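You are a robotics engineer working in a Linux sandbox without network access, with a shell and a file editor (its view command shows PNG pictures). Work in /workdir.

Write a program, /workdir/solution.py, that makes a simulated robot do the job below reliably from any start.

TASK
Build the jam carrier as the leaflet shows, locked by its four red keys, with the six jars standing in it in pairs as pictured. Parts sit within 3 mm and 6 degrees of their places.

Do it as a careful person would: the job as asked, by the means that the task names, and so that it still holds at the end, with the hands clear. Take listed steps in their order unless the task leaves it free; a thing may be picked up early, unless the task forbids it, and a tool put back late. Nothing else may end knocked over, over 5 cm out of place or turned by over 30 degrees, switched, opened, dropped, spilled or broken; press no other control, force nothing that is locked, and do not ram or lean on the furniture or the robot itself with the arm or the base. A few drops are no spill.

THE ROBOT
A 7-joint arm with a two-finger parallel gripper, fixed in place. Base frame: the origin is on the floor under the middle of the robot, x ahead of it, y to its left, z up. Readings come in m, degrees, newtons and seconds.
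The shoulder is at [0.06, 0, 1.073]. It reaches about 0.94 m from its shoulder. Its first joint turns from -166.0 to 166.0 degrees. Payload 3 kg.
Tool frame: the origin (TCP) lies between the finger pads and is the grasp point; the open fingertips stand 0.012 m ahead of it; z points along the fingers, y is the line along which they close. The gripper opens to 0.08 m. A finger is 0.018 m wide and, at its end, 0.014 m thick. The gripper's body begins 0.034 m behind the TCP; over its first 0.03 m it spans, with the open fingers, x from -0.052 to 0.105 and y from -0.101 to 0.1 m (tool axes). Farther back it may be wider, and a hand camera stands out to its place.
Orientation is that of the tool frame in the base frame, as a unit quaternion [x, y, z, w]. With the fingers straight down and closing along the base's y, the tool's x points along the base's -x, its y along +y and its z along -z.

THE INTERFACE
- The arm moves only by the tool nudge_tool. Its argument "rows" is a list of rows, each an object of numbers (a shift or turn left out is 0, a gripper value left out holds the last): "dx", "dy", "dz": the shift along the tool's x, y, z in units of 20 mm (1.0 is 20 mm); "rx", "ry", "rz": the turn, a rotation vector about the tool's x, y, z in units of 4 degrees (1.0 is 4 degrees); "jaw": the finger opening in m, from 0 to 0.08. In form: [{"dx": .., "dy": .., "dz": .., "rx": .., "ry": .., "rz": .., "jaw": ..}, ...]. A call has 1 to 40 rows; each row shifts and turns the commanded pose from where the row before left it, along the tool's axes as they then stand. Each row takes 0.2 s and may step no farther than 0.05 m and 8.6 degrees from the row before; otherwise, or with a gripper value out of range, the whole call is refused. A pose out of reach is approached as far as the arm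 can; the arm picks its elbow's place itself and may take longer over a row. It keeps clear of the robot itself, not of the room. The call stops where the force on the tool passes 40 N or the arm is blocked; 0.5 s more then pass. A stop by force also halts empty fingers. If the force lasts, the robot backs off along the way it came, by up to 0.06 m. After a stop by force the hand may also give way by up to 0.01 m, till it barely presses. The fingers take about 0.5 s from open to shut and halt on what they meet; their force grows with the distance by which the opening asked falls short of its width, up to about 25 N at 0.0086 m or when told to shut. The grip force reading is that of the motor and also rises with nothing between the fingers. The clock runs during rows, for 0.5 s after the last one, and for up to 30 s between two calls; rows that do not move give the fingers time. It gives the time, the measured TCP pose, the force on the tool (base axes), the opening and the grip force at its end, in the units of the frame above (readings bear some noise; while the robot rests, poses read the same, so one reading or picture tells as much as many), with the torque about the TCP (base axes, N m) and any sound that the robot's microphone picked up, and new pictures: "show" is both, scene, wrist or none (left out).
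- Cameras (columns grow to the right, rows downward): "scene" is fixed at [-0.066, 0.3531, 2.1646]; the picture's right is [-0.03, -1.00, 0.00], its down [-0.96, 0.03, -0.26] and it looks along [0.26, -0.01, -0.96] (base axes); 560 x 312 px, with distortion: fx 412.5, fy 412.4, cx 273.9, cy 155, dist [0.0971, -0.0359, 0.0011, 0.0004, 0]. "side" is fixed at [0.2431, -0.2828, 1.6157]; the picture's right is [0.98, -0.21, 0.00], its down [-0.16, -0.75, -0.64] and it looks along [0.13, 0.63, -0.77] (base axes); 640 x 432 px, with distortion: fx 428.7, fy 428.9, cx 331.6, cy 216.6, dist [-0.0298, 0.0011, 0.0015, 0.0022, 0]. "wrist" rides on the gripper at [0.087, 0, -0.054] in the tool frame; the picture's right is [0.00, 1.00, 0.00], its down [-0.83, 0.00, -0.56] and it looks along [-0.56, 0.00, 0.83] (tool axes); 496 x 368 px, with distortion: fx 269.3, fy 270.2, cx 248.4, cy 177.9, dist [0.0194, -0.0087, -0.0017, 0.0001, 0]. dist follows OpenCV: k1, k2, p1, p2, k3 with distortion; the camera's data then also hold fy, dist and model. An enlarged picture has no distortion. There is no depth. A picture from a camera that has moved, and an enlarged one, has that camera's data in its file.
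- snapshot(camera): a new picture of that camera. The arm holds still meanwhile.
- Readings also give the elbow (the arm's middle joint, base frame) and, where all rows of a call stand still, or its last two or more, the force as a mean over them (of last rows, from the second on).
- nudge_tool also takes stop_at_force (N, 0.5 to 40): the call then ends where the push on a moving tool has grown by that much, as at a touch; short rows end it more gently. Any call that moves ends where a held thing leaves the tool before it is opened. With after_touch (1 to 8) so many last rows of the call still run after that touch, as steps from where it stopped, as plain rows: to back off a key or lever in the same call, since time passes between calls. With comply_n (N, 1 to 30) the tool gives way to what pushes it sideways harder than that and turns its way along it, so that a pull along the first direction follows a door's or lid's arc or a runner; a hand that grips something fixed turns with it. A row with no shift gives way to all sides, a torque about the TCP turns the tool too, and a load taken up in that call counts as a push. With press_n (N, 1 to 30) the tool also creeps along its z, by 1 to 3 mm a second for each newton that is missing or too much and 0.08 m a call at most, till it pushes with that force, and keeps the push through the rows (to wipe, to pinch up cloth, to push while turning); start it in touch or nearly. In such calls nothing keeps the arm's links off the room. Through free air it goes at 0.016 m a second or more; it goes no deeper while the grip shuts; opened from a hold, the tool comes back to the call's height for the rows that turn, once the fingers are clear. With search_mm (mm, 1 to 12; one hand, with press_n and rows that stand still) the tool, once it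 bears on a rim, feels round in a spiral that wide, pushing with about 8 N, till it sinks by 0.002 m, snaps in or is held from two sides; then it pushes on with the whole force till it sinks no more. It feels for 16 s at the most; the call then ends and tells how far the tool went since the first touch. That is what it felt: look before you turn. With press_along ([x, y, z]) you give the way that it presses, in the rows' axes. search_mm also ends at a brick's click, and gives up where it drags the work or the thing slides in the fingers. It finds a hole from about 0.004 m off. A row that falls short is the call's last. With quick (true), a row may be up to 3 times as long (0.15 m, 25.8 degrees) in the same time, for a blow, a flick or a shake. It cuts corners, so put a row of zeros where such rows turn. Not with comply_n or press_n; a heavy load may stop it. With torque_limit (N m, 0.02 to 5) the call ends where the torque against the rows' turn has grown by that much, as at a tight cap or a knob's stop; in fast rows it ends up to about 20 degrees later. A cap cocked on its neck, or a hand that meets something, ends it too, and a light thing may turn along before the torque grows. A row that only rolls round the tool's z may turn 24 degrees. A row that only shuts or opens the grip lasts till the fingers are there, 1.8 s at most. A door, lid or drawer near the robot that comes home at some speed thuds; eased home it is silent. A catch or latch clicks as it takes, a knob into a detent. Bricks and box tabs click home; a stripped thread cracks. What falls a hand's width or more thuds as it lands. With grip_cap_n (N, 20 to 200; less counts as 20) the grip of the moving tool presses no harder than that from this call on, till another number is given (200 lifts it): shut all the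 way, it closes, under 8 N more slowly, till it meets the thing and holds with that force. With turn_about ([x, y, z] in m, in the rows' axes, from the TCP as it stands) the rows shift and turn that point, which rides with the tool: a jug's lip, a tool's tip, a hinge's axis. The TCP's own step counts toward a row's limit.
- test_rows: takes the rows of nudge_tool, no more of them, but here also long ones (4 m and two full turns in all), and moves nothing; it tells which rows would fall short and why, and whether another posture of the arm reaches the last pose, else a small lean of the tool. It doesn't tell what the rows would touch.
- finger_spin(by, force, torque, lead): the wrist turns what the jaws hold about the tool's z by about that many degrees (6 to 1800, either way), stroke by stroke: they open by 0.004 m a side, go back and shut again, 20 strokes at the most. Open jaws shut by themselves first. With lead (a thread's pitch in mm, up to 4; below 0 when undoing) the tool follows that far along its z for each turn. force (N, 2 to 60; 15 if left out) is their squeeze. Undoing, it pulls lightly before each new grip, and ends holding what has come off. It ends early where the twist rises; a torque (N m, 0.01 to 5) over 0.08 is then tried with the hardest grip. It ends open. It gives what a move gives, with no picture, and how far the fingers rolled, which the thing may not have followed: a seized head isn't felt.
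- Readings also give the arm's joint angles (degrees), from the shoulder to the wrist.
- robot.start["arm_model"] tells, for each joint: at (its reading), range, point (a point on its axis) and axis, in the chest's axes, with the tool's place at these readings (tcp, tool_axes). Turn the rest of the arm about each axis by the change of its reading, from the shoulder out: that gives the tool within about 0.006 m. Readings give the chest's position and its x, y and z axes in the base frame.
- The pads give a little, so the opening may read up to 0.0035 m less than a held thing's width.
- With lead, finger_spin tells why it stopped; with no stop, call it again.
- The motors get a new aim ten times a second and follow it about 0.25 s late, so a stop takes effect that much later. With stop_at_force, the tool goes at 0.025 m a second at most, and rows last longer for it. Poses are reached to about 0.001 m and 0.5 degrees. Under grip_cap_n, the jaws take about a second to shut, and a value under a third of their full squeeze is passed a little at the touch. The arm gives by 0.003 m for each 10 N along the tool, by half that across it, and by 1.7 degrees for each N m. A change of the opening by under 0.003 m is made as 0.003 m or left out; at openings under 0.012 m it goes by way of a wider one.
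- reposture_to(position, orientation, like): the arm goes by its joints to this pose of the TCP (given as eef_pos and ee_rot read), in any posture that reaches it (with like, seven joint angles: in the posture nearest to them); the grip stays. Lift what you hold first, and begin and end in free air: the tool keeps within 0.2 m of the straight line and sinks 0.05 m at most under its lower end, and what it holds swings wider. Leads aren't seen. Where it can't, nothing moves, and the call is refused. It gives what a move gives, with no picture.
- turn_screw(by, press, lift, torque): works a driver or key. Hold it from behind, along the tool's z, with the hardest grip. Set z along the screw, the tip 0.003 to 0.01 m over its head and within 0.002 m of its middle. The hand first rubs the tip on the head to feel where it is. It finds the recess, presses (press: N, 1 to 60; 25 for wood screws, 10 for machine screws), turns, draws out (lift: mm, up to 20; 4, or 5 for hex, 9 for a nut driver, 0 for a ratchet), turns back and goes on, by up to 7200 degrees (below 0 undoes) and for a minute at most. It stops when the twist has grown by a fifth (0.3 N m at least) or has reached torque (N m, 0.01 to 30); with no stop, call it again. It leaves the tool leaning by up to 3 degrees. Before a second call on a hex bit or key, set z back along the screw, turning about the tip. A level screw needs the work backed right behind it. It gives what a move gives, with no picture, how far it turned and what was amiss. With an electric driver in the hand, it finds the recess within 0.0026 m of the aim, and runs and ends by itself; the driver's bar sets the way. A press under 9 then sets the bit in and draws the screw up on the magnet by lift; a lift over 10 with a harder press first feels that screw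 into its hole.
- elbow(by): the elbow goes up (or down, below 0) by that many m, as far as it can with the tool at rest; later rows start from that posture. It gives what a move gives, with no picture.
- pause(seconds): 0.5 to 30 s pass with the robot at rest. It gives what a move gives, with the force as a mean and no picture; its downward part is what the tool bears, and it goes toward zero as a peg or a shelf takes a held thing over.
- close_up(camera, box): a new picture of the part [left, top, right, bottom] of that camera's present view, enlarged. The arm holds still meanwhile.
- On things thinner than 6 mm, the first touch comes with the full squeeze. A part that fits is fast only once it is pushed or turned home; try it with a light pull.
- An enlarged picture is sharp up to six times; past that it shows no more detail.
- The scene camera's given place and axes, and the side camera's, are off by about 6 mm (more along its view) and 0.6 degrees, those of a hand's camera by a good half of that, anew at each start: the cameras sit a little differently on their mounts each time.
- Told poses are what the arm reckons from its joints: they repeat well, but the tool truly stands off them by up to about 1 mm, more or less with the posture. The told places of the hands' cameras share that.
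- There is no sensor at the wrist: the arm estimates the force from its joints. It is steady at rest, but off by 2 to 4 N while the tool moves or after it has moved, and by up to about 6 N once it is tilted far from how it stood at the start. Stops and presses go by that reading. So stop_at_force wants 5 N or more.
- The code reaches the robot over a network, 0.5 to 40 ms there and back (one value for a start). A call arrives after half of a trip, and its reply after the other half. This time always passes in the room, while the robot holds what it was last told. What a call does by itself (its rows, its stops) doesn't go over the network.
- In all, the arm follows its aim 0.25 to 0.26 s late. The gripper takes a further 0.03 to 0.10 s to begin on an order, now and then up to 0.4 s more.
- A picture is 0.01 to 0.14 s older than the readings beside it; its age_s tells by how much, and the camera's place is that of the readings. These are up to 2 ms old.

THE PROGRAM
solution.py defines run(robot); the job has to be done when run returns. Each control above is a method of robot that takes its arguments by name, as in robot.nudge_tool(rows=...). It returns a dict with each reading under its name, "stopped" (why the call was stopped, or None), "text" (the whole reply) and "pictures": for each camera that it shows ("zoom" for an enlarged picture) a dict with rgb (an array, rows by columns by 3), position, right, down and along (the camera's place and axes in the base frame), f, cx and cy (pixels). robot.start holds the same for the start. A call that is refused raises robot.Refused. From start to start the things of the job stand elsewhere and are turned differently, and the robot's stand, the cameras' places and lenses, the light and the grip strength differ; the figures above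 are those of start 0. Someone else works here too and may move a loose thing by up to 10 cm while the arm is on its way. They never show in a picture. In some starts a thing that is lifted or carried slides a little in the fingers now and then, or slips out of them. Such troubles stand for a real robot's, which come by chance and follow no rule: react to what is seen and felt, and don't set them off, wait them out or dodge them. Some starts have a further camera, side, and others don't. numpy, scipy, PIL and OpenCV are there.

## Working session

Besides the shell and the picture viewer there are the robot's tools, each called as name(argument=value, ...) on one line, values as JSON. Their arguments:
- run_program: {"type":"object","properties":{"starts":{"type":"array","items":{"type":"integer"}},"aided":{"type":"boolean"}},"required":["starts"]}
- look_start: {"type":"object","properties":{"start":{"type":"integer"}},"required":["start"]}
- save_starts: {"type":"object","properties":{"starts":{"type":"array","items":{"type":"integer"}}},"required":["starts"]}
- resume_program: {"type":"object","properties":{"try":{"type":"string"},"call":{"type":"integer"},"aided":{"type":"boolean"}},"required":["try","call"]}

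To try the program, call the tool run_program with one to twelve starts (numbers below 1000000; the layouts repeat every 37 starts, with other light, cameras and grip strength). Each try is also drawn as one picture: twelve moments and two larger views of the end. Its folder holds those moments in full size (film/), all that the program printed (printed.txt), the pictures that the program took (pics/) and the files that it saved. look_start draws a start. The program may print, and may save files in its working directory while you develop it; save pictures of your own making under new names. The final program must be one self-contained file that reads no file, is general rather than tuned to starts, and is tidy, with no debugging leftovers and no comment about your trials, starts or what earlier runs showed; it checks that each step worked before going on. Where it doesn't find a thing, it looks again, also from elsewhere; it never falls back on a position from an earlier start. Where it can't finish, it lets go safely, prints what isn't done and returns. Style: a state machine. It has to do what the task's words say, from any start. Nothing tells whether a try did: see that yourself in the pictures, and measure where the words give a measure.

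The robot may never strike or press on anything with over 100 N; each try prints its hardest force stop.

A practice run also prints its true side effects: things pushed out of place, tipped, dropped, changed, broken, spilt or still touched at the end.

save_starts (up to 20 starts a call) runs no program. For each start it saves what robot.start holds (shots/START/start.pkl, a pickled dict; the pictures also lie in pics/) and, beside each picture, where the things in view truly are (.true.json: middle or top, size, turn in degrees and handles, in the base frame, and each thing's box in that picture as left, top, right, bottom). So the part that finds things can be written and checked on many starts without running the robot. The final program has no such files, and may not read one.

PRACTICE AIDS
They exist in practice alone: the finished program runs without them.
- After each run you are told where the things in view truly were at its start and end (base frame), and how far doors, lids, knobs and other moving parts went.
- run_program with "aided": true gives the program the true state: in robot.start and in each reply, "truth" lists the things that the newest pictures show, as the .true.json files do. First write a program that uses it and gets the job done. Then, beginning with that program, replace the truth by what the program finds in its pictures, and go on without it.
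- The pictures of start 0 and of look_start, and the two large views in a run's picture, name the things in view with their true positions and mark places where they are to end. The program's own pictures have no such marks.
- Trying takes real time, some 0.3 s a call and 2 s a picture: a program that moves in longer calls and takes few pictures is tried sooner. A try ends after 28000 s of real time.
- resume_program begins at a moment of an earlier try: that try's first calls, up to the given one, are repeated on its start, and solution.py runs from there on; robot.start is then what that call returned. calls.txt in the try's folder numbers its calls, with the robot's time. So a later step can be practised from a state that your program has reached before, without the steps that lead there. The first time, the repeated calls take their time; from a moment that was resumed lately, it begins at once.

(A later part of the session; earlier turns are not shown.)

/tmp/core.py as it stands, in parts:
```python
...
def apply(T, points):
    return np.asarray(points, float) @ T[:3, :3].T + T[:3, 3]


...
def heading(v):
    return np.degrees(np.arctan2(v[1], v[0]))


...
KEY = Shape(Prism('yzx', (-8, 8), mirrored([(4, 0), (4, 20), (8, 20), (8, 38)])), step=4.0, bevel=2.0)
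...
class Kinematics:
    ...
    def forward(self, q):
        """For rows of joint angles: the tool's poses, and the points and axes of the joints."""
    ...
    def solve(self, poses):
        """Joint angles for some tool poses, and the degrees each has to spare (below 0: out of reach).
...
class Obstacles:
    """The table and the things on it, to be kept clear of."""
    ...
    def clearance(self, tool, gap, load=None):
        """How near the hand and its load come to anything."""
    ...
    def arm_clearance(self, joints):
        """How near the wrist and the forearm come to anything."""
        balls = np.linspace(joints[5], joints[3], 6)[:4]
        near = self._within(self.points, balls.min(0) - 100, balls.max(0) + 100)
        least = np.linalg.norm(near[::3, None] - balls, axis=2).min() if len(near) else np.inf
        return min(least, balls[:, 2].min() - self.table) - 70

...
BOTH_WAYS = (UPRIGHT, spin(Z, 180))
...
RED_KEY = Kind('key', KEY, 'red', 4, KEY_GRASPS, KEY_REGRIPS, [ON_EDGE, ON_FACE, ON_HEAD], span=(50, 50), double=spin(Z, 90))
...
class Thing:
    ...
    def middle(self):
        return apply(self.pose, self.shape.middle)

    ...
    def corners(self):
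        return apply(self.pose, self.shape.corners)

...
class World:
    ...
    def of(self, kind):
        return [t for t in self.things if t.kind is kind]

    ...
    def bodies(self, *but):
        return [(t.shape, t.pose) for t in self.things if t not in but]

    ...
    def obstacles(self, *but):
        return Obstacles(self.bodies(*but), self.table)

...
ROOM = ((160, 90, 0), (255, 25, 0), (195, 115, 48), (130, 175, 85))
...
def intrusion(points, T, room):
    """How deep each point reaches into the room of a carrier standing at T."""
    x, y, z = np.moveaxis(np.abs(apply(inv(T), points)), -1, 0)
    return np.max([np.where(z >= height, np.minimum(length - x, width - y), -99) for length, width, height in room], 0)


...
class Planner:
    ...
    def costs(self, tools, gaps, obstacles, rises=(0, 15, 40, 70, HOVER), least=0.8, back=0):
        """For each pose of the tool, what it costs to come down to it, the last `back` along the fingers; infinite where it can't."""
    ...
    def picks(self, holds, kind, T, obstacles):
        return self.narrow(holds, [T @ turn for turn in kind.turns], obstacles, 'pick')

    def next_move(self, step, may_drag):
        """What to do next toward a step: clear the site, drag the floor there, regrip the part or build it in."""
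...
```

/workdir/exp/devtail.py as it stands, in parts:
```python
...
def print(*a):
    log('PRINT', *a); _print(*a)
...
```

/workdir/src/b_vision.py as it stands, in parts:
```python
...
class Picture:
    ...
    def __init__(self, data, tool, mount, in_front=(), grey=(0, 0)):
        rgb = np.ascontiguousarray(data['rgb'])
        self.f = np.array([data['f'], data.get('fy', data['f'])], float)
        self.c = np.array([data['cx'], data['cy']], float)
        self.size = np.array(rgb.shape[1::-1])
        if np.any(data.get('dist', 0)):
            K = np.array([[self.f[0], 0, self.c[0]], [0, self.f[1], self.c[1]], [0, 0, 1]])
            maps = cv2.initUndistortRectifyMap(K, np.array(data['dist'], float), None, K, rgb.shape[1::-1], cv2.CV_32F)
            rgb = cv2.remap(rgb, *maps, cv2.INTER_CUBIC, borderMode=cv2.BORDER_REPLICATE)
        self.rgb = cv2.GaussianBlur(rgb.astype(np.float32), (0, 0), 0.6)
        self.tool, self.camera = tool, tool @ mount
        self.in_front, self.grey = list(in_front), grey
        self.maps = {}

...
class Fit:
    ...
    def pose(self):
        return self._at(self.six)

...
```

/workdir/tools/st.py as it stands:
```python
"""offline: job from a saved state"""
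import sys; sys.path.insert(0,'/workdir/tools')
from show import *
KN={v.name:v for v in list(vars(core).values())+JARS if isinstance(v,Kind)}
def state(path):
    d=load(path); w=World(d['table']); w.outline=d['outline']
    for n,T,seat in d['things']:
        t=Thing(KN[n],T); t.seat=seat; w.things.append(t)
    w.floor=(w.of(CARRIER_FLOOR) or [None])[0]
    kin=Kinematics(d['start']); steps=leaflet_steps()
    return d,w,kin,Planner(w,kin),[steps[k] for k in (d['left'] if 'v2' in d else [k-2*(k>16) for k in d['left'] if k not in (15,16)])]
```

```bash
cd /workdir; cat tools/tr.sh; for s in 41 47; do echo "--- $s"; bash tools/tr.sh runs/029_start$s 170 40; done
```

```text
#!/bin/bash
# tr.sh RUNDIR : troubles only
grep -E "TROUBLE|STOP|REFUSED|SOUND|PRINT|INJECT|FOUND" $1/log.txt | sed 's/ q \[.*//; s/the commanded pose.*//; s/the force on the tool/F/' | cut -c1-${2:-140} | uniq | head -${3:-40}
--- 41
FOUND key [9, 10] (array([466.1, 245.2, 759.7]), 'up', array([0., 0., 1.]))
FOUND key [11, 12] (array([513.6, 72.5, 760.3]), 'up', array([-0., -0., -1.]))
FOUND key [13, 14] (array([508.9, 111.3, 759.6]), 'up', array([-0., 0., 1.]))
FOUND key [15, 16] (array([686.2, 106.3, 759.5]), 'up', array([0., 0., 1.]))
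TROUBLE the tomato jar is not where it was call 122 pic 43
FOUND tomato jar [44, 45] (array([817.5, 298.7, 777.4]), 'up', array([0., 0., 1.]))
FOUND tomato jar [46, 47] (array([817.7, 298.8, 776.8]), 'up', array([-0., 0., 1.]))
TROUBLE the end does not go in call 200 pic 69
FOUND key [103, 104] (array([450.8, 490.5, 759.2]), 'up', array([0., 0., -1.]))
FOUND key [111, 112] (array([449.7, 490.3, 759.8]), 'up', array([0., 0., -1.]))
FOUND key [119, 120] (array([450.1, 489.6, 759.2]), 'up', array([-0., -0., -1.]))
FOUND key [127, 128] (array([449.9, 489.5, 759.7]), 'up', array([0., -0., -1.]))
FOUND key [135, 136] (array([449.9, 490.1, 759.8]), 'up', array([-0., 0., -1.]))
FOUND key [143, 144] (array([449.2, 489.9, 759.6]), 'up', array([-0., -0., -1.]))
FOUND key [151, 152] (array([449.7, 490.2, 759.7]), 'up', array([0., -0., -1.]))
FOUND key [159, 160] (array([449.8, 490.5, 759.9]), 'up', array([0., -0., -1.]))
FOUND key [167, 168] (array([450.1, 489.9, 759.6]), 'up', array([0., 0., -1.]))
FOUND key [175, 176] (array([450.1, 490.4, 759.2]), 'up', array([-0., 0., -1.]))
FOUND key [183, 184] (array([449.1, 490. , 760.]), 'up', array([0., 0., -1.]))
FOUND key [191, 192] (array([449.2, 490.3, 759.6]), 'up', array([0., 0., -1.]))
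FOUND key [199, 200] (array([450. , 489.6, 759.9]), 'up', array([-0., 0., -1.]))
FOUND key [207, 208] (array([449.6, 490.2, 759.6]), 'up', array([0., -0., -1.]))
FOUND key [215, 216] (array([449.4, 489.7, 759.5]), 'up', array([0., 0., -1.]))
FOUND key [223, 224] (array([449.8, 489.9, 759.6]), 'up', array([0., 0., -1.]))
FOUND key [231, 232] (array([449.7, 490.3, 759.6]), 'up', array([0., 0., -1.]))
FOUND key [239, 240] (array([449.2, 489.6, 759.7]), 'up', array([-0., -0., -1.]))
FOUND key [247, 248] (array([449.9, 490.2, 759.7]), 'up', array([0., 0., -1.]))
FOUND key [255, 256] (array([449.7, 490.6, 759.7]), 'up', array([0., -0., -1.]))
TROUBLE moving things about leads nowhere call 783 pic 256
PRINT Stopped because moving things about leads nowhere. Not done: key, key, side, side, long divider, short divider, short divider, quince jar, quince jar, damson jar, d
--- 47
FOUND key [9, 10] (array([574.7, 297.5, 759.4]), 'up', array([0., 0., 1.]))
FOUND key [11, 12] (array([642.9, 219. , 759.5]), 'up', array([-0., 0., 1.]))
FOUND key [13, 14] (array([636.4, 145.7, 759.6]), 'up', array([0., 0., 1.]))
STOP nudge_tool stopped in row 6: the held thing left the tool; 
TROUBLE the end is not in the fingers call 133 pic 46
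FOUND end [47, 48] (array([302.4, 737.2, 827.2]), 'up', array([-0., 0., 1.]))
FOUND end [49, 50] (array([302.1, 737.1, 828.]), 'up', array([0., -0., 1.]))
STOP nudge_tool stopped in row 6: the held thing left the tool; 
TROUBLE the side is not in the fingers call 290 pic 91
FOUND side [92, 93, 94] (array([114.3, 641.8, 784.2]), 'up', array([0., -0., 1.]))
FOUND side [95, 96] (array([117.2, 637.3, 788.]), 'up', array([-0., 0., -1.]))
TROUBLE the hand did not get through: None call 334 pic 105
STOP nudge_tool stopped in row 3: F changed by as much as was asked; 
TROUBLE the side does not go in call 376 pic 115
STOP nudge_tool stopped in row 3: F changed by as much as was asked; 
TROUBLE the side does not go in call 450 pic 137
STOP nudge_tool stopped in row 3: F changed by as much as was asked; 
TROUBLE the side does not go in call 469 pic 144
STOP nudge_tool stopped in row 3: F changed by as much as was asked; 
TROUBLE the side does not go in call 488 pic 151
STOP nudge_tool stopped in row 3: F changed by as much as was asked; 
TROUBLE the side does not go in call 532 pic 164
STOP nudge_tool stopped in row 3: F changed by as much as was asked; 
TROUBLE the side does not go in call 551 pic 171
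PRINT Stopped because the side does not go in. Not done: side, side, long divider, short divider, short divider, quince jar, quince jar, damson jar, damson jar, tomato ja
```

```bash
cd /workdir && for s in 42 45 38; do echo "--- $s"; grep -E "TROUBLE|FOUND|INJECT|REFUSED" runs/029_start$s/log.txt | cut -c1-150 | head -48; done
```

```text
--- 42
FOUND key [9, 10] (array([496.5, 305.9, 759.9]), 'up', array([-0., 0., 1.]))
FOUND key [11, 12] (array([391.7, 266.3, 759.4]), 'up', array([-0., -0., 1.]))
FOUND key [13, 14] (array([556.5, 263.1, 759.8]), 'up', array([0., -0., 1.]))
FOUND key [15, 16] (array([565.7, 88.3, 763.3]), 'up', array([0. , 0.1, 1.]))
INJECT quince jar tipped
TROUBLE let go on purpose call 414 pic 128
FOUND quince jar [129, 130, 131] (array([639. , 91.3, 765.7]), 'up', array([-1., -0., 0.]))
FOUND quince jar [132, 133] (array([638.7, 91.9, 766.4]), 'up', array([-1., 0., 0.]))
INJECT quince jar tipped
TROUBLE let go on purpose call 474 pic 147
FOUND quince jar [148, 149] (array([685.5, 401.3, 766.3]), 'up', array([-1., 0., -0.]))
FOUND quince jar [150, 151] (array([685.9, 401.1, 766.5]), 'up', array([-1., -0., -0.]))
FOUND quince jar [160, 161] (array([674.7, 416.3, 766.6]), 'up', array([-1., 0., 0.]))
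INJECT damson jar tipped
TROUBLE let go on purpose call 582 pic 179
FOUND damson jar [180, 181, 182] None
FOUND damson jar [180, 181, 182, 183, 184, 185, 186, 187] (array([798.2, 451.8, 766.3]), 'up', array([-1., 0., -0.]))
FOUND damson jar [188, 189] (array([797.5, 451.9, 766.5]), 'up', array([-1., -0., 0.]))
TROUBLE no way is found to bring the damson jar to its place call 640 pic 200
FOUND damson jar [201, 202] (array([797.3, 451.7, 766.1]), 'up', array([-1., 0., -0.]))
FOUND damson jar [203, 204] (array([797.8, 452. , 766.5]), 'up', array([-1., -0., 0.]))
TROUBLE no way is found to bring the damson jar to its place call 654 pic 206
FOUND damson jar [207, 208] (array([797.4, 451.9, 766.3]), 'up', array([-1., -0., 0.]))
FOUND damson jar [209, 210] (array([797.2, 452.6, 766.8]), 'up', array([-1., -0., 0.]))
TROUBLE no way is found to bring the damson jar to its place call 668 pic 212
FOUND damson jar [213, 214] (array([797.3, 451.4, 766.8]), 'up', array([-1., -0., 0.]))
FOUND damson jar [215, 216] (array([797.5, 452.2, 766.3]), 'up', array([-1., -0., 0.]))
TROUBLE no way is found to bring the damson jar to its place call 682 pic 218
FOUND damson jar [219, 220] (array([797.9, 451.5, 766.1]), 'up', array([-1., 0., 0.]))
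FOUND damson jar [221, 222] (array([797.6, 453.7, 765.3]), 'up', array([-1., 0., 0.]))
TROUBLE no way is found to bring the damson jar to its place call 696 pic 224
FOUND damson jar [225, 226] (array([798. , 452.1, 766.3]), 'up', array([-1., 0., -0.]))
FOUND damson jar [227, 228] (array([797.3, 453.4, 765.4]), 'up', array([-1., 0., 0.]))
TROUBLE no way is found to bring the damson jar to its place call 710 pic 230
FOUND damson jar [231, 232] (array([797.5, 452.1, 766.8]), 'up', array([-1., -0., 0.]))
FOUND damson jar [233, 234] (array([797.1, 452.8, 766.6]), 'up', array([-1., -0., 0.]))
TROUBLE no way is found to bring the damson jar to its place call 724 pic 236
FOUND damson jar [237, 238] (array([797.3, 452.1, 766.]), 'up', array([-1., 0., -0.]))
FOUND damson jar [239, 240] (array([797.4, 452.5, 765.9]), 'up', array([-1., -0., 0.]))
TROUBLE no way is found to bring the damson jar to its place call 738 pic 242
FOUND damson jar [243, 244] (array([797.4, 451.8, 766.4]), 'up', array([-1., 0., -0.]))
FOUND damson jar [245, 246] (array([797.1, 451.8, 766.8]), 'up', array([-1., -0., 0.]))
--- 45
FOUND key [9, 10] (array([552.4, 162.3, 759.5]), 'up', array([0., 0., 1.]))
FOUND key [11, 12] (array([508.5, 39.6, 759.2]), 'up', array([0., 0., 1.]))
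FOUND key [13, 14] (array([636.1, -85.9, 759.3]), 'up', array([-0., -0., 1.]))
FOUND key [15, 16] (array([401.3, 178.3, 759.5]), 'up', array([-0., -0., 1.]))
INJECT quince jar tipped
TROUBLE let go on purpose call 397 pic 128
FOUND quince jar [129, 130, 131] (array([668.9, 292.3, 765.6]), 'up', array([-1., 0., 0.]))
FOUND quince jar [132, 133] (array([669.7, 293.2, 765.8]), 'up', array([-1., -0., 0.]))
INJECT damson jar tipped
TROUBLE let go on purpose call 518 pic 162
FOUND damson jar [163, 164, 165] (array([566.3, 253.3, 765.3]), 'up', array([-1., 0., 0.]))
FOUND damson jar [166, 167] (array([567.3, 253.1, 766.]), 'up', array([-1., -0., 0.]))
TROUBLE the hand did not get through: stopped in row 2: the arm was blocked (forearm on something outside); the commanded pose is now the measured one
TROUBLE the hand did not get through: stopped in row 3: the arm was blocked (forearm on something outside); the commanded pose is now the measured one
TROUBLE the arm was stopped on its way: stopped in row 3: the arm was blocked (forearm on something outside); the commanded pose is now the measured o
TROUBLE the carrier is not where it was call 605 pic 188
FOUND carrier [189, 190, 191] None
FOUND carrier [189, 190, 191, 192, 193, 194, 195, 196] None
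TROUBLE the floor is not to be found call 629 pic 196
TROUBLE the carrier is not where it was call 652 pic 203
FOUND carrier [204, 205, 206] None
FOUND carrier [204, 205, 206, 207, 208, 209, 210, 211] (array([394. , 385.6, 787.4]), 'up', array([0., -0., 1.]))
TROUBLE the damson jar is not where it was call 679 pic 211
--- 38
FOUND key [9, 10] (array([614.1, 232.5, 759.5]), 'up', array([0., 0., 1.]))
INJECT quince jar tipped
TROUBLE let go on purpose call 442 pic 137
FOUND quince jar [138, 139] (array([790.5, 258.5, 765.7]), 'up', array([-1., -0., 0.]))
FOUND quince jar [140, 141] (array([790.4, 259.2, 766.]), 'up', array([-1., 0., 0.]))
INJECT tomato jar tipped
TROUBLE let go on purpose call 586 pic 179
FOUND tomato jar [180, 181] (array([691.2, 304.9, 766.]), 'up', array([-1., -0., 0.]))
FOUND tomato jar [182, 183] (array([692.2, 305.8, 766.5]), 'up', array([-1., -0., -0.]))
INJECT tomato jar tipped
TROUBLE let go on purpose call 653 pic 197
FOUND tomato jar [198, 199] (array([810.6, 211.7, 765.8]), 'up', array([-1., 0., 0.]))
FOUND tomato jar [200, 201] (array([810.5, 212.6, 765.9]), 'up', array([-1., -0., 0.]))
TROUBLE the carrier is not where it was call 692 pic 208
FOUND carrier [209, 210, 211] None
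FOUND carrier [209, 210, 211, 212, 213, 214, 215, 216] (array([54.7, 906.6, 911.6]), 'up', array([0.2, -0.6, 0.8]))
TROUBLE the carrier is not where it was call 721 pic 216
FOUND tomato jar [219, 220] (array([628.2, 335.1, 765.6]), 'up', array([-1., 0., 0.]))
TROUBLE no way is found to bring the tomato jar to its place call 736 pic 220
FOUND carrier [221, 222, 223, 224, 225] (array([348.1, 335.9, 786.6]), 'up', array([0., -0., 1.]))
FOUND tomato jar [226, 227, 228] (array([627.4, 335. , 764.5]), 'up', array([-0.9, 0.4, 0.]))
FOUND tomato jar [229, 230] (array([628.4, 335.2, 765.2]), 'up', array([-1., -0., 0.]))
TROUBLE the carrier is not where it was call 764 pic 232
FOUND carrier [233, 234, 235] (array([412.5, 446.6, 786.7]), 'up', array([-0., 0., 1.]))
```

```bash
cd /workdir && ls runs/029_start41 | grep state | head -14 | tr '\n' ' '; grep -n "^==" runs/029_start41/log.txt | sed -n '60,100p' | cut -c1-90; cat /tmp/a2.py
```

```text
state_0035.pkl state_0054.pkl state_0078.pkl state_0096.pkl state_0117.pkl state_0137.pkl state_0156.pkl state_0175.pkl state_0216.pkl state_0249.pkl state_0284.pkl state_0310.pkl state_0333.pkl state_0367.pkl 137:== lift end call 183 t 362.1 cpu 190 mb 321 q [62. 41. 6. 83. -4. 56. -66.]
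139:== carry end call 184 t 364.0 cpu 190 mb 321 q [61. 39. 6. 82. -4. 59. -66.]
141:== bring end call 185 t 364.0 cpu 190 mb 321 q [61. 39. 6. 82. -4. 59. -66.]
142:== slide_on end call 188 t 369.7 cpu 191 mb 321 q [12. 38. 10. 84. -7. 58. -190.]
147:== slide_home end call 194 t 375.3 cpu 191 mb 321 q [12. 42. 10. 84. -8. 54. -190.]
162:== recover end call 200 t 380.4 cpu 192 mb 321 q [16. 40. 10. 88. -10. 52. -185.]
166:== carry end call 207 t 396.4 cpu 193 mb 321 q [39. 18. -15. 108. 6. 55. -50.]
170:== put_away end call 208 t 396.4 cpu 193 mb 321 q [39. 18. -15. 108. 6. 55. -50.]
171:== bring end call 208 t 396.4 cpu 194 mb 321 q [39. 18. -15. 108. 6. 55. -50.]
172:== set_down end call 209 t 403.6 cpu 195 mb 321 q [33. 26. 19. 107. -8. 41. -185.]
177:== release end call 212 t 406.7 cpu 195 mb 321 q [36. 32. 17. 102. -12. 47. -182.]
178:== verify end call 216 t 409.7 cpu 195 mb 321 q [36. 24. 17. 99. -8. 58. -184.]
180:== choose left 17 call 216 t 409.7 cpu 195 mb 321 q [36. 24. 17. 99. -8. 58. -184.]
181:== locate end call 216 t 409.7 cpu 196 mb 321 q [36. 24. 17. 99. -8. 58. -184.]
184:== grip end call 222 t 413.1 cpu 196 mb 321 q [36. 30. 17. 101. -11. 51. -182.]
187:== lift end call 224 t 415.8 cpu 196 mb 321 q [37. 32. 16. 101. -12. 48. -181.]
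189:== carry end call 225 t 417.7 cpu 196 mb 321 q [36. 30. 18. 100. -11. 52. -182.]
191:== bring end call 226 t 417.7 cpu 196 mb 321 q [36. 30. 18. 100. -11. 52. -182.]
192:== slide_on end call 228 t 421.5 cpu 196 mb 321 q [16. 38. 5. 84. -4. 58. -192.]
197:== slide_home end call 234 t 427.4 cpu 196 mb 321 q [16. 41. 5. 85. -5. 54. -191.]
209:== release end call 240 t 432.5 cpu 197 mb 321 q [20. 39. 6. 89. -6. 52. -186.]
210:== verify end call 244 t 435.9 cpu 197 mb 321 q [18. 32. 8. 85. -5. 63. -187.]
214:== choose left 16 call 249 t 446.9 cpu 198 mb 321 q [19. 20. 1. 100. -0. 60. -44.]
215:== locate end call 249 t 446.9 cpu 198 mb 321 q [19. 20. 1. 100. -0. 60. -44.]
218:== grip end call 256 t 454.5 cpu 198 mb 321 q [52. 52. 20. 63. -17. 68. -63.]
221:== lift end call 258 t 457.2 cpu 198 mb 321 q [53. 54. 20. 64. -17. 65. -63.]
223:== carry end call 259 t 459.3 cpu 198 mb 321 q [52. 52. 20. 62. -17. 69. -64.]
225:== bring end call 260 t 459.3 cpu 199 mb 321 q [52. 52. 20. 62. -17. 69. -64.]
226:== slide_on end call 263 t 464.9 cpu 199 mb 321 q [43. 35. 0. 88. -0. 56. 10.]
231:== slide_home end call 269 t 470.8 cpu 199 mb 321 q [43. 39. 0. 88. -0. 53. 10.]
243:== release end call 275 t 475.8 cpu 200 mb 321 q [39. 38. 0. 90. 0. 52. 5.]
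244:== verify end call 279 t 479.3 cpu 200 mb 321 q [39. 31. 0. 86. 0. 62. 5.]
248:== choose left 15 call 284 t 485.0 cpu 201 mb 321 q [33. 19. 2. 102. -1. 59. -45.]
249:== locate key call 284 t 485.0 cpu 202 mb 321 q [33. 19. 2. 102. -1. 59. -45.]
254:== grip key call 290 t 494.7 cpu 203 mb 321 q [31. 23. -18. 143. 22. 17. 77.]
257:== lift key call 292 t 497.2 cpu 203 mb 321 q [28. 27. -14. 141. 24. 14. 74.]
259:== carry key call 293 t 499.3 cpu 203 mb 321 q [32. 21. -19. 143. 20. 18. 78.]
261:== bring key call 294 t 499.3 cpu 203 mb 321 q [32. 21. -19. 143. 20. 18. 78.]
262:== set_down key call 297 t 510.6 cpu 204 mb 321 q [21. 42. 32. 107. -33. 41. -138.]
265:== release key call 300 t 513.6 cpu 204 mb 321 q [23. 48. 30. 104. -35. 39. -137.]
266:== verify key call 304 t 516.8 cpu 204 mb 321 q [18. 37. 36. 107. -29. 47. -140.]
import sys; sys.path.insert(0,'/workdir/tools')
from chain import *
for f in sys.argv[1:]:
    d,w,kin,P,steps=state(f); t=time.time()
    print(f,chain(w,P,kin,steps[0]),'%.0fs'%(time.time()-t),flush=True)
```

```bash
cd /workdir && sed -n 300,500p src/e_plan.py
```

```text
        tall = cKDTree(others.points[others.points[:, 2] > self.world.table + 35, :2])
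        most, ways = 1.3 * rubbing(0 * Z) + 2, []
        for direction in map(level, range(0, 360, 20)):
            for far in range(5, 200, 5):
                if rubbing(far * direction) > most or self.world.inside(points + far * direction, TABLE_MARGIN).min() < -20:
                    break
                if far % 25 == 0:
                    ways.append((room(far * direction) - 0.15 * far, far * direction))
        return [way for gain, way in sorted(ways, key=lambda option: -option[0])[:20] if gain > room(0 * Z) + 5]

    def best_site(self):
        """Where to build: the floor's pose there, and the grasp that drags it there if it has to move."""
        world, floor = self.world, self.world.floor
        things = [t for t in world.things if t is not floor and t.kind is not CARRIER_END]
        clouds = [np.vstack([apply(t.pose, t.shape.rim[::14, :3]), t.corners]) for t in things]
        points, first = np.vstack(clouds), np.cumsum([0] + [len(c) for c in clouds[:-1]])
        reaches = np.vstack([apply(t.pose, t.kind.reach) for t in things])
        prices = np.array([MOVABLE.get(t.kind, 1000.0) + 100 * (t in self.stuck) for t in things])
        feet = np.array([(x, y, 0) for x in (-150, 150) for y in (-80, 80)])

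        def price(depths):
            return np.where(depths > 0, prices, 0.3 * np.clip(1 + depths / 15, 0, 1)).sum()

        def depths_in(T):
            return np.maximum(np.maximum.reduceat(intrusion(points, T, ROOM), first),
                              intrusion(reaches, T, CARRIER_ROOM).reshape(len(things), -1).max(1))

        sites = [floor.pose] + [shift(*place) @ spin(Z, heading(floor.pose[:3, 0]) + turn)
                                for place in self.grid(20) if np.linalg.norm(place - floor.pose[:3, 3]) < 280
                                for turn in range(-130, 131, 10)]
        sites = [T for T in sites if T is floor.pose or world.inside(apply(T, feet)).min() > -15]
        costs = np.array([price(depths_in(T)) + (0 if T is floor.pose else 1.5 + np.dot(apart(T, floor.pose), (0.005, 0.012)))
                          for T in sites])
        fixed = world.obstacles(floor, *[t for t in world.things if t.kind in MOVABLE or t.kind is CARRIER_END])
        best = (np.inf, floor.pose, None)
        for k in np.argsort(costs):
            T = sites[k]
            if costs[k] >= min(best[0], 500):
                break
            cost = costs[k] + self.lean_strain(T)
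            cost += self.strain(T, fixed) if cost < best[0] else 0
            if cost >= best[0]:
                continue
            if T is floor.pose:
                best = (cost, T, None)
                continue
            path = self.drag_path(T)
            swept = np.max([intrusion(points, step, FLOOR_ROOM) for step in path[1:]], 0)
            depths = np.maximum(depths_in(T), np.maximum.reduceat(swept, first))
            cost += price(depths) - price(depths_in(T))
            obstacles = world.obstacles(floor, *[t for t, depth in zip(things, depths) if depth > 0])
            for hold in CARRIER_FLOOR.grasps if cost < best[0] else ():
                tools = [step @ hold.pose for step in path]
                if np.ptp(self.kinematics.solve(tools)[0][:, 6]) < 180:
                    strain = self.costs(tools, hold.width + hold.room, obstacles, rises=(0, 40, HOVER), least=4).max()
                    best = min(best, (cost + strain / 4, T, hold), key=lambda site: site[0])
        return best[1:]

    def drag_path(self, site):
        """The floor's poses from where it lies to a site."""
        start = self.world.floor.pose
        way, turn = site[:3, 3] - start[:3, 3], wrap(heading(site[:3, 0]) - heading(start[:3, 0]))
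        return [shifted(start, share * way) @ spin(Z, share * turn) for share in np.linspace(0, 1, 9)]

    def lean_strain(self, site):
        """What it costs the arm to lean in to the keys and dividers, also if the carrier shifts; it goes by reach and turn."""
        outward = (site[:3, 3] - self.kinematics.shoulder) * (1, 1, 0)
        reach, turn = 15 * round(np.linalg.norm(outward) / 15), 5 * round(wrap(heading(site[:3, 0]) - heading(outward), 180) / 5)
        if (reach, turn) not in self.lean_strains:
            T = shift(self.kinematics.shoulder[0] + reach, self.kinematics.shoulder[1], self.world.table) @ spin(Z, turn)
            tools = [T @ end @ tool for tool in (KEY_TOOL, DIVIDER_TOOL) for end in BOTH_WAYS]
            costs = self.costs(tools, 20, Obstacles([], self.world.table - 10), (0, HOVER))
            flips = 0.02 * np.abs(self.kinematics.solve(tools)[0][:, 2])
            shifts = [shifted(T, far * X) @ spin(Z, a) @ end @ KEY_TOOL for far in (12, -12) for a in (6, -6) for end in BOTH_WAYS]
            brittle = (self.kinematics.solve(shifts)[1] < 3).sum()
            self.lean_strains[reach, turn] = (costs + flips)[:2].sum() + (costs + flips)[2:].min() + 1.5 * brittle
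        return self.lean_strains[reach, turn]

    def strain(self, site, obstacles):
        """What the poses cost that leave the arm the least choice."""
        keys = [site @ end @ KEY_TOOL for end in BOTH_WAYS]
        sides = [site @ end @ shift(0, 64, 24) @ turn @ grasp(-33, 38) for end in BOTH_WAYS for turn in BOTH_WAYS]
        ends = [site @ end @ shift(-142, 0, 0) @ spin(Z, a) @ grasp(0, 152) for end in BOTH_WAYS for a in (90, -90)]
        bars = [site @ end @ shift(x, 0, 128) @ grasp(-20, 15) for end in BOTH_WAYS for x in (-245, 90)]
        costs = self.costs(keys + sides + ends + bars, 20, obstacles)
        for k in (10, 12):
            if obstacles.clearance(bars[k - 10], 20, (BAR, inv(grasp(-20, 15)))) < 15:
                costs[k] = np.inf
        return 0.2 * costs[:2].sum() + costs[2:10].reshape(4, 2).min(1).sum() + costs[10:].reshape(2, 2).max(1).min()

    def view(self, target, distance, azimuths, elevations, thing=None):
        """The first of these views on a place that the arm can take, unless a later one shows much more of the thing."""
        tools = [shift(*target) @ spin(Z, azimuth) @ DOWN @ spin(Y, elevation - 55.8) @ shift(*-apply(CAMERA, distance * Z))
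                 for azimuth in azimuths for elevation in elevations]
        costs = self.costs(tools, 80, self.world.obstacles(), rises=(0,), least=15)
        tools = [tool for tool, cost in zip(tools, costs) if cost < 1 and self.near_enough(apply(tool, (0, 0, -120)))]
        if thing is None or not tools:
            return tools[0] if tools else None
        points = apply(thing.pose, thing.shape.skin[::3])
        hidden = np.array([hidden_by(self.world.bodies(thing), points, (tool @ CAMERA)[:3, 3]).mean() for tool in tools])
        return tools[np.argmax(hidden < hidden.min() + 0.15)]

    def near_enough(self, point):
        """Whether a point is near enough to the robot or to the things for no wall to be feared there."""
        return self.world.outline is None or np.linalg.norm((point - self.kinematics.shoulder)[:2]) < 520 \
            or self.world.inside(point, 170) > 0

    def route(self, start, joints, goal, onward, gap, obstacles, load=None):
        """Joint angles that lead from straight above or beside the start to straight above or beside the goal, or None.

        The way is clear of everything and as low as may be, and ends in a posture that suits the pose `onward`.
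        """
        def room(T):
            return obstacles.clearance(T, gap, load)

        def leads(end, gate):
            least = min(room(end) - 1, 15)
            return all(room(between(end, gate, share)) > least for share in np.linspace(1, 0, int(apart(end, gate)[0] / 10) + 2))

        def options():
            if load:
                relief = Relief(obstacles, gap, load)
                gates = [next((gate for gate in self.gates(end, other, q, relief) if leads(end, gate[0])), None)
                         for end, other, q in zip(ends, ends[::-1], postures)]
                for swerve in (200, 0) if all(gates) else ():
                    yield self.bent(gates[0][1], gates[1][1], relief, load, swerve)
            for rise in (None, 0, 40, 80, 120, 170, 230, 300):
                gates = [self.lifted(end, q, end[2, 3] if rise is None else max(start[2, 3], goal[2, 3]) + rise)
                         for end, q in zip(ends, postures)]
                if leads(start, gates[0][0]) and leads(goal, gates[1][0]):
                    yield self.sweep([q for _, q in gates])

        ends, postures = (start, goal), (joints, self.kinematics.leading_to([goal], self.kinematics.solve([onward])[0])[0][0])
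        for sweep in options() if obstacles.clearance(goal, gap) > 0 else ():
            across, arms = self.kinematics.forward(sweep)[:2]
            if all(room(T) > 18 and obstacles.arm_clearance(arm) > 5 for T, arm in zip(across[1:], arms[1:])):
                return sweep
        return None

    def gates(self, end, other, joints, relief):
        """Poses in free air near one end of a way, each with its joint angles, the lowest and nearest first."""
        offsets = np.array([0 * Z] + [far * level(a) for far in (25, 50, 90, 140) for a in range(0, 360, 30)])
        offsets[:, 2] = (relief.lowest(end, offsets) - end[2, 3]).clip(0)
        costs = offsets[:, 2] + 0.3 * np.linalg.norm(offsets, axis=1) + 0.2 * np.linalg.norm(offsets + (end - other)[:3, 3], axis=1)
        tools = [shifted(end, offset) for offset in offsets[costs.argsort()]
                 if not offset[:2].any() or self.world.inside(end[:3, 3] + offset) > 0]
        q, spare = self.kinematics.settle([end] + tools, [joints] * (len(tools) + 1))
        return [(T, posture) for T, posture, left in zip(tools, q[1:], spare[1:])
                if left > min(spare[0], 6) - 2 and abs(posture[4] - joints[4]) < 40]

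    def bent(self, first, last, relief, load, swerve):
        """A sweep bent so that the load goes low and round what is tall, for it to come to no harm if it slips."""
        kinematics, (shape, within) = self.kinematics, load
        sweep = np.linspace(first, last, max(len(self.sweep([first, last])), 12))
        tools = kinematics.forward(sweep)[0]
        offsets = np.array(list(itertools.product(*[range(-swerve, swerve + 1, 25)] * 2, [0])), float)
        home, moves = len(offsets) // 2, offsets - offsets[:, None]
        allowed = np.abs(moves).max(2) < 51
        costs, choices = np.where(np.arange(len(offsets)) == home, 0, np.inf), []
        for before, T in zip(tools, tools[1:]):
            corners, places = apply(T @ within, shape.corners), T[:3, 3] + offsets
            fall = relief.lowest(T, offsets) - T[2, 3] + corners[:, 2].min() - self.world.table
            risk = 1 + fall / 25 + np.clip(60 - self.world.inside(corners.mean(0) + offsets), 0, None) / 40
            reach = np.linalg.norm((places - 200 * T[:3, 2] - kinematics.shoulder)[:, :2], axis=1)
            safe = (self.world.inside(places) > 0) & (reach > 350) & (reach < 740)
            risk[~safe & offsets.any(1)] = np.inf
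            length = np.linalg.norm(moves + (T - before)[:3, 3], axis=2) + np.linalg.norm(moves, axis=2) / 4 + 3
            totals = np.where(allowed, costs[:, None] + length * risk, np.inf)
            costs = totals.min(0)
            choices.append(totals.argmin(0))
        path = [home]
        for choice in choices[::-1]:
            path.append(choice[path[-1]])
        bends = gaussian_filter1d(offsets[path[::-1]], 0.8, axis=0)
        bends[[0, -1]] = 0
        tools[:, :3, 3] += bends
        least = np.array([tools[0, 2, 3], *map(relief.lowest, tools[1:-1]), tools[-1, 2, 3]])
        way = np.cumsum([0] + [np.hypot(*(b - a)[:2, 3]) + 2 * apart(a, b)[1] for a, b in zip(tools, tools[1:])])
        tools[1:-1, 2, 3] = (least - 1.2 * np.abs(way - way[:, None])).max(1)[1:-1]
        q, spare = kinematics.settle(tools, sweep)
        smooth = spare.min() > min(spare[0], spare[-1], 4) - 2 and np.abs(np.diff(q, axis=0)).max() < 25
        return self.sweep(q) if smooth else sweep

    def lifted(self, T, joints, height):
        """The pose raised to a height and drawn in as far as the arm's reach asks, with its joint angles."""
        inward = unit((self.kinematics.shoulder - T[:3, 3]) * (1, 1, 0))
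        tools = [shifted(T, (height - T[2, 3]) * Z + drawn * inward) for drawn in range(0, 300, 20)]
        q, spare = self.kinematics.settle(tools, [joints] * len(tools))
        best = np.argmax(spare > min(spare.max(), 0) - 4)
        return tools[best], q[best]

    def sweep(self, postures):
        """Even steps of the joints through some postures, each step a small one for the tool."""
        def at(shares):
            return np.stack([np.interp(shares, np.linspace(0, 1, len(postures)), angles) for angles in np.transpose(postures)], 1)

        shares = np.linspace(0, 1, 120)
        dense = self.kinematics.forward(at(shares))[0]
        way = np.cumsum([0] + [np.max(np.divide(apart(a, b), (19, 3.7))) + 1e-6 for a, b in zip(dense, dense[1:])])
        return at(np.interp(np.linspace(0, way[-1], int(way[-1]) + 2), way, shares))
```

```bash
cd /workdir && cat tools/chain.py; cat > /tmp/k1.py <<'E'
import sys; sys.path.insert(0,'/workdir/tools')
from st import *
for f in sys.argv[1:]:
    d,w,kin,P,steps=state(f); m=P.next_move(steps[0],False); t=m.thing
    print(f,t.middle.round(),t.stance,'hold cost %.1f w %d'%(m.hold.cost,m.hold.width),m.hold.pick,m.hold.drop,'entry',apply(m.entry,KEY.middle).round(),m.entry[2,:3].round(), 'tool z',(t.pose@t.kind.turns[m.hold.pick.number]@m.hold.pose)[:3,2].round(2))
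    print('   ',[(x.middle.round().tolist(),x.stance) for x in w.of(RED_KEY)])
    pk=P.picks(t.kind.grasps+t.kind.regrips,t.kind,t.pose,w.obstacles()); print('   picks',len(pk))
    bare=Obstacles([],0)
    def suiting(rests,choice): return [h for h in choice if any(bare.clearance(r@turn@h.pose,h.width+10)>0.9 for r in rests for turn in BOTH_WAYS)]
    for n,r in enumerate(t.kind.rests): print('   rest',n,'fitting',len(suiting([r],pk)))
    pts=apply(t.pose,t.shape.cloud); print('   intrusion',intrusion(pts,w.floor.pose,ROOM[:1]).max(),intrusion(pts,w.floor.pose,ROOM).max())
E
OMP_NUM_THREADS=1 python /tmp/k1.py runs/029_start41/state_0{284,310,333,367}.pkl
```

```text
"""chain.py KINDWORD N [seed]: drops a part offline along its way and lets the planner bring it home"""
import sys; sys.path.insert(0,'/workdir/tools')
from st import *
def states(word):
    out=[]
    for run in sorted(glob.glob('runs/023_start*')):
        seen=set()
        for f in sorted(glob.glob(run+'/state_0*.pkl'))[::-1]:
            d=load(f); left=tuple(d['left'])
            if left and left not in seen and not d['may_drag']:
                seen.add(left)
                if word in leaflet_steps()[left[0]].kind.name: out.append(f)
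    return out
def fall(w,th,place,rest,yaw):
    T=shift(*place[:2],w.table)@spin(Z,yaw)@shift(*-apply(rest,th.shape.middle)[:2])@rest
    P=w.obstacles(th).points; tree=cKDTree(P[:,:2]); C=apply(T,th.shape.cloud)
    under=np.unique(np.concatenate([[]]+[np.array(i) for i in tree.query_ball_point(C[::4,:2],3)])).astype(int)
    if not len(under): return T,'table'
    top=P[under,2].max()-w.table
    if top<30 and top>20:
        S=P[under][P[under,2]>w.table+top-1][:,:2]
        try: ok=(ConvexHull(S).equations@np.r_[apply(T,th.shape.middle)[:2],1]).max()<-2
        except Exception: ok=False
        if ok: return shifted(T,top*Z),'on%.0f'%top
    return None,None
def chain(w,P,K,step,verbose=False):
    line=''; tool=None
    for n in range(7):
        m=P.next_move(step,False)
        if m is None: return False,line+' FAIL'
        th=m.thing; h=m.hold.pose; pick=th.pose@th.kind.turns[m.hold.pick.number]@h
        entry=m.entry if m.step is None else w.floor.pose@m.entry; place=(leant(m.slot,-1) if m.slot else UPRIGHT)@entry@h
        H=[entry@a@h for a in m.step.hovers] if m.step else [shifted(place,45*Z)]; hover=H[K.solve(H)[1].argmax()]
        if tool is None: tool=P.view(th.middle,300,[heading(th.middle)+a for a in (0,40,-40,80)],(58,70))
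        r1=tool is None or P.route(tool,K.solve([tool])[0][0],shifted(pick@shift(0,0,-m.hold.pick.back),HOVER*Z),pick,m.width+m.hold.room,w.obstacles())
        a=shifted(pick,LIFT*Z); r2=m.method=='rake' or P.route(a,K.leading_to([a],K.solve([pick])[0])[0][0],hover,place,m.width,w.obstacles(th),(th.shape,inv(h)))
        tilt=lambda T:np.degrees(np.arccos(np.clip(-T[2,2],-1,1)))
        line+=' [%s %s w%.0f %.0f%s>%.0f%s%s]'%(m.method,th.kind.name.split()[0],m.width,tilt(pick),'b'*bool(m.hold.pick.back),tilt(place),'b'*bool(m.hold.drop.back),' s%d'%m.slot.width if m.slot else '')
        if r1 is None or r2 is None: return False,line+' ROUTE%d'%(1 if r1 is None else 2)
        if m.step: return True,line
        th.pose=m.entry
        tool=None if m.method=='rake' else shifted(place@shift(0,0,-m.hold.drop.back),HOVER*Z)
    return False,line+' LOOP'
if __name__=='__main__':
    word,N=sys.argv[1],int(sys.argv[2]); rng=np.random.default_rng(int(sys.argv[3]) if len(sys.argv)>3 else 0); S=states(word); good=n=0
    while n<N:
        f=S[rng.integers(len(S))]; d,w,K,P,steps=state(f); step=steps[0]
        if step.method=='pin_bar' and w.bar.seat is None: continue
        loose=[t for t in w.of(step.kind) if t.seat is None]; th=loose[rng.integers(len(loose))]
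        for other in loose:
            if other is not th: other.kind=Kind('fixed',other.shape,'wood')
        for k in range(30):
            s=rng.uniform(0,1); place=th.middle*(1-s)+w.floor.middle*s+rng.normal(size=3)*45
            rests=th.kind.rests[1:] if th.kind not in PLATES else th.kind.rests[2:]
            rest=rests[rng.integers(len(rests))]@th.kind.turns[rng.integers(len(th.kind.turns))]
            if th.kind in JARS: rest=th.kind.rests[1]
            T,where=fall(w,th,place,rest,heading(th.pose[:3,0])+rng.normal()*40+180*rng.integers(2))
            if T is not None and w.inside(place,60)>0: break
        else: continue
        th.pose=T; t=time.time(); pickle.dump((f,w.things.index(th),T),open('/tmp/chain_%s_%d.pkl'%(word,n),'wb'))
        ok,line=chain(w,P,K,step); good+=ok; n+=1
        print(n-1,f[9:-4].replace('/state',''),where,'r%.0f'%np.linalg.norm((T[:3,3]-K.shoulder)[:2]),line,'%.0fs'%(time.time()-t),flush=True)
    print(good,'of',n)
runs/029_start41/state_0284.pkl [514.  72. 760.] 3 hold cost 8.5 w 16 Access(number=np.int64(0), back=0) Access(number=np.int64(0), back=0) entry [450. 490. 760.] [ 0.  0. -1.] tool z [-0. -0. -1.]
    [([466.0, 245.0, 760.0], 0), ([514.0, 72.0, 760.0], 3), ([509.0, 111.0, 760.0], 0), ([686.0, 106.0, 760.0], 0)]
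   picks 9
   rest 0 fitting 0
   rest 1 fitting 0
   rest 2 fitting 0
   rest 3 fitting 9
   intrusion -180.18233821893398 -99.0
runs/029_start41/state_0310.pkl [450. 490. 759.] 3 hold cost 4.3 w 16 Access(number=np.int64(0), back=0) Access(number=np.int64(0), back=0) entry [450. 490. 760.] [ 0.  0. -1.] tool z [-0. -0. -1.]
    [([466.0, 245.0, 760.0], 0), ([450.0, 490.0, 759.0], 3), ([509.0, 111.0, 760.0], 0), ([686.0, 106.0, 760.0], 0)]
   picks 17
   rest 0 fitting 0
   rest 1 fitting 0
   rest 2 fitting 0
   rest 3 fitting 17
   intrusion -48.78551752628559 -48.78551752628559
runs/029_start41/state_0333.pkl [449. 491. 759.] 3 hold cost 4.3 w 16 Access(number=np.int64(1), back=0) Access(number=np.int64(0), back=0) entry [450. 490. 760.] [ 0.  0. -1.] tool z [ 0.01 -0.01 -1.  ]
    [([466.0, 245.0, 760.0], 0), ([449.0, 491.0, 759.0], 3), ([509.0, 111.0, 760.0], 0), ([686.0, 106.0, 760.0], 0)]
   picks 17
   rest 0 fitting 0
   rest 1 fitting 0
   rest 2 fitting 0
   rest 3 fitting 17
   intrusion -50.0436995680362 -50.0436995680362
runs/029_start41/state_0367.pkl [449. 491. 759.] 3 hold cost 4.3 w 16 Access(number=np.int64(0), back=0) Access(number=np.int64(0), back=0) entry [450. 490. 760.] [ 0.  0. -1.] tool z [ 0.01 -0.01 -1.  ]
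    [([466.0, 245.0, 760.0], 0), ([449.0, 491.0, 759.0], 3), ([509.0, 111.0, 760.0], 0), ([686.0, 106.0, 760.0], 0)]
   picks 17
   rest 0 fitting 0
   rest 1 fitting 0
   rest 2 fitting 0
   rest 3 fitting 17
   intrusion -49.5712655242385 -49.5712655242385
```

```bash
cd /workdir && cat > /tmp/k2.py <<'E'
import sys; sys.path.insert(0,'/workdir/tools')
from st import *
d,w,kin,P,steps=state(sys.argv[1]); m=P.next_move(steps[0],False); t=m.thing; kind=t.kind
print('table',w.table,'low',t.corners[:,2].min(), t.pose[2,:3], heading(t.pose[:3,0]),heading(m.entry[:3,0]))
bare=Obstacles([],0)
def suiting(rests,choice): return [h for h in choice if any(bare.clearance(r@turn@h.pose,h.width+10)>0.9 for r in rests for turn in BOTH_WAYS)]
fol=suiting(kind.rests[:3],suiting([kind.rests[3]],kind.regrips)); print(len(fol))
for h in fol:
    row=[]
    for T in (m.entry,t.pose):
        obs=Obstacles(w.bodies(t)+[(KEY,T)],w.table)
        tools=[T@u@h.pose for u in kind.turns]
        row.append(([round(obs.clearance(x,h.width+h.room),1) for x in tools],kin.solve(tools)[1].round().tolist(),[round(obs.arm_clearance(j)) for j in kin.forward(kin.solve(tools)[0])[1]],P.costs(tools,h.width+h.room,obs).round(1).tolist()))
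    print('%.1f'%h.cost,h.width,'tilt %.0f'%np.degrees(np.arccos(-(m.entry@h.pose)[2,2])),*row)
E
OMP_NUM_THREADS=1 python /tmp/k2.py runs/029_start41/state_0333.pkl | sed 's/np.float64//g; s/np.float32//g; s/[()]//g' | cut -c1-200
```

```text
table 740.9006544554635 low 739.4502554955494 [ 0.    0.01 -1.  ] 29.556427094042768 29.999999999999996
2
3.0 16 tilt 62 [1.0, -14.1], [34.0, 53.0], [120, 73], [6.2, inf] [-0.6, -13.3], [33.0, 53.0], [117, 73], [inf, inf]
4.0 16 tilt 37 [-16.2, -6.9], [59.0, 7.0], [160, 144], [inf, inf] [-15.1, -7.9], [58.0, 6.0], [159, 142], [inf, inf]
```

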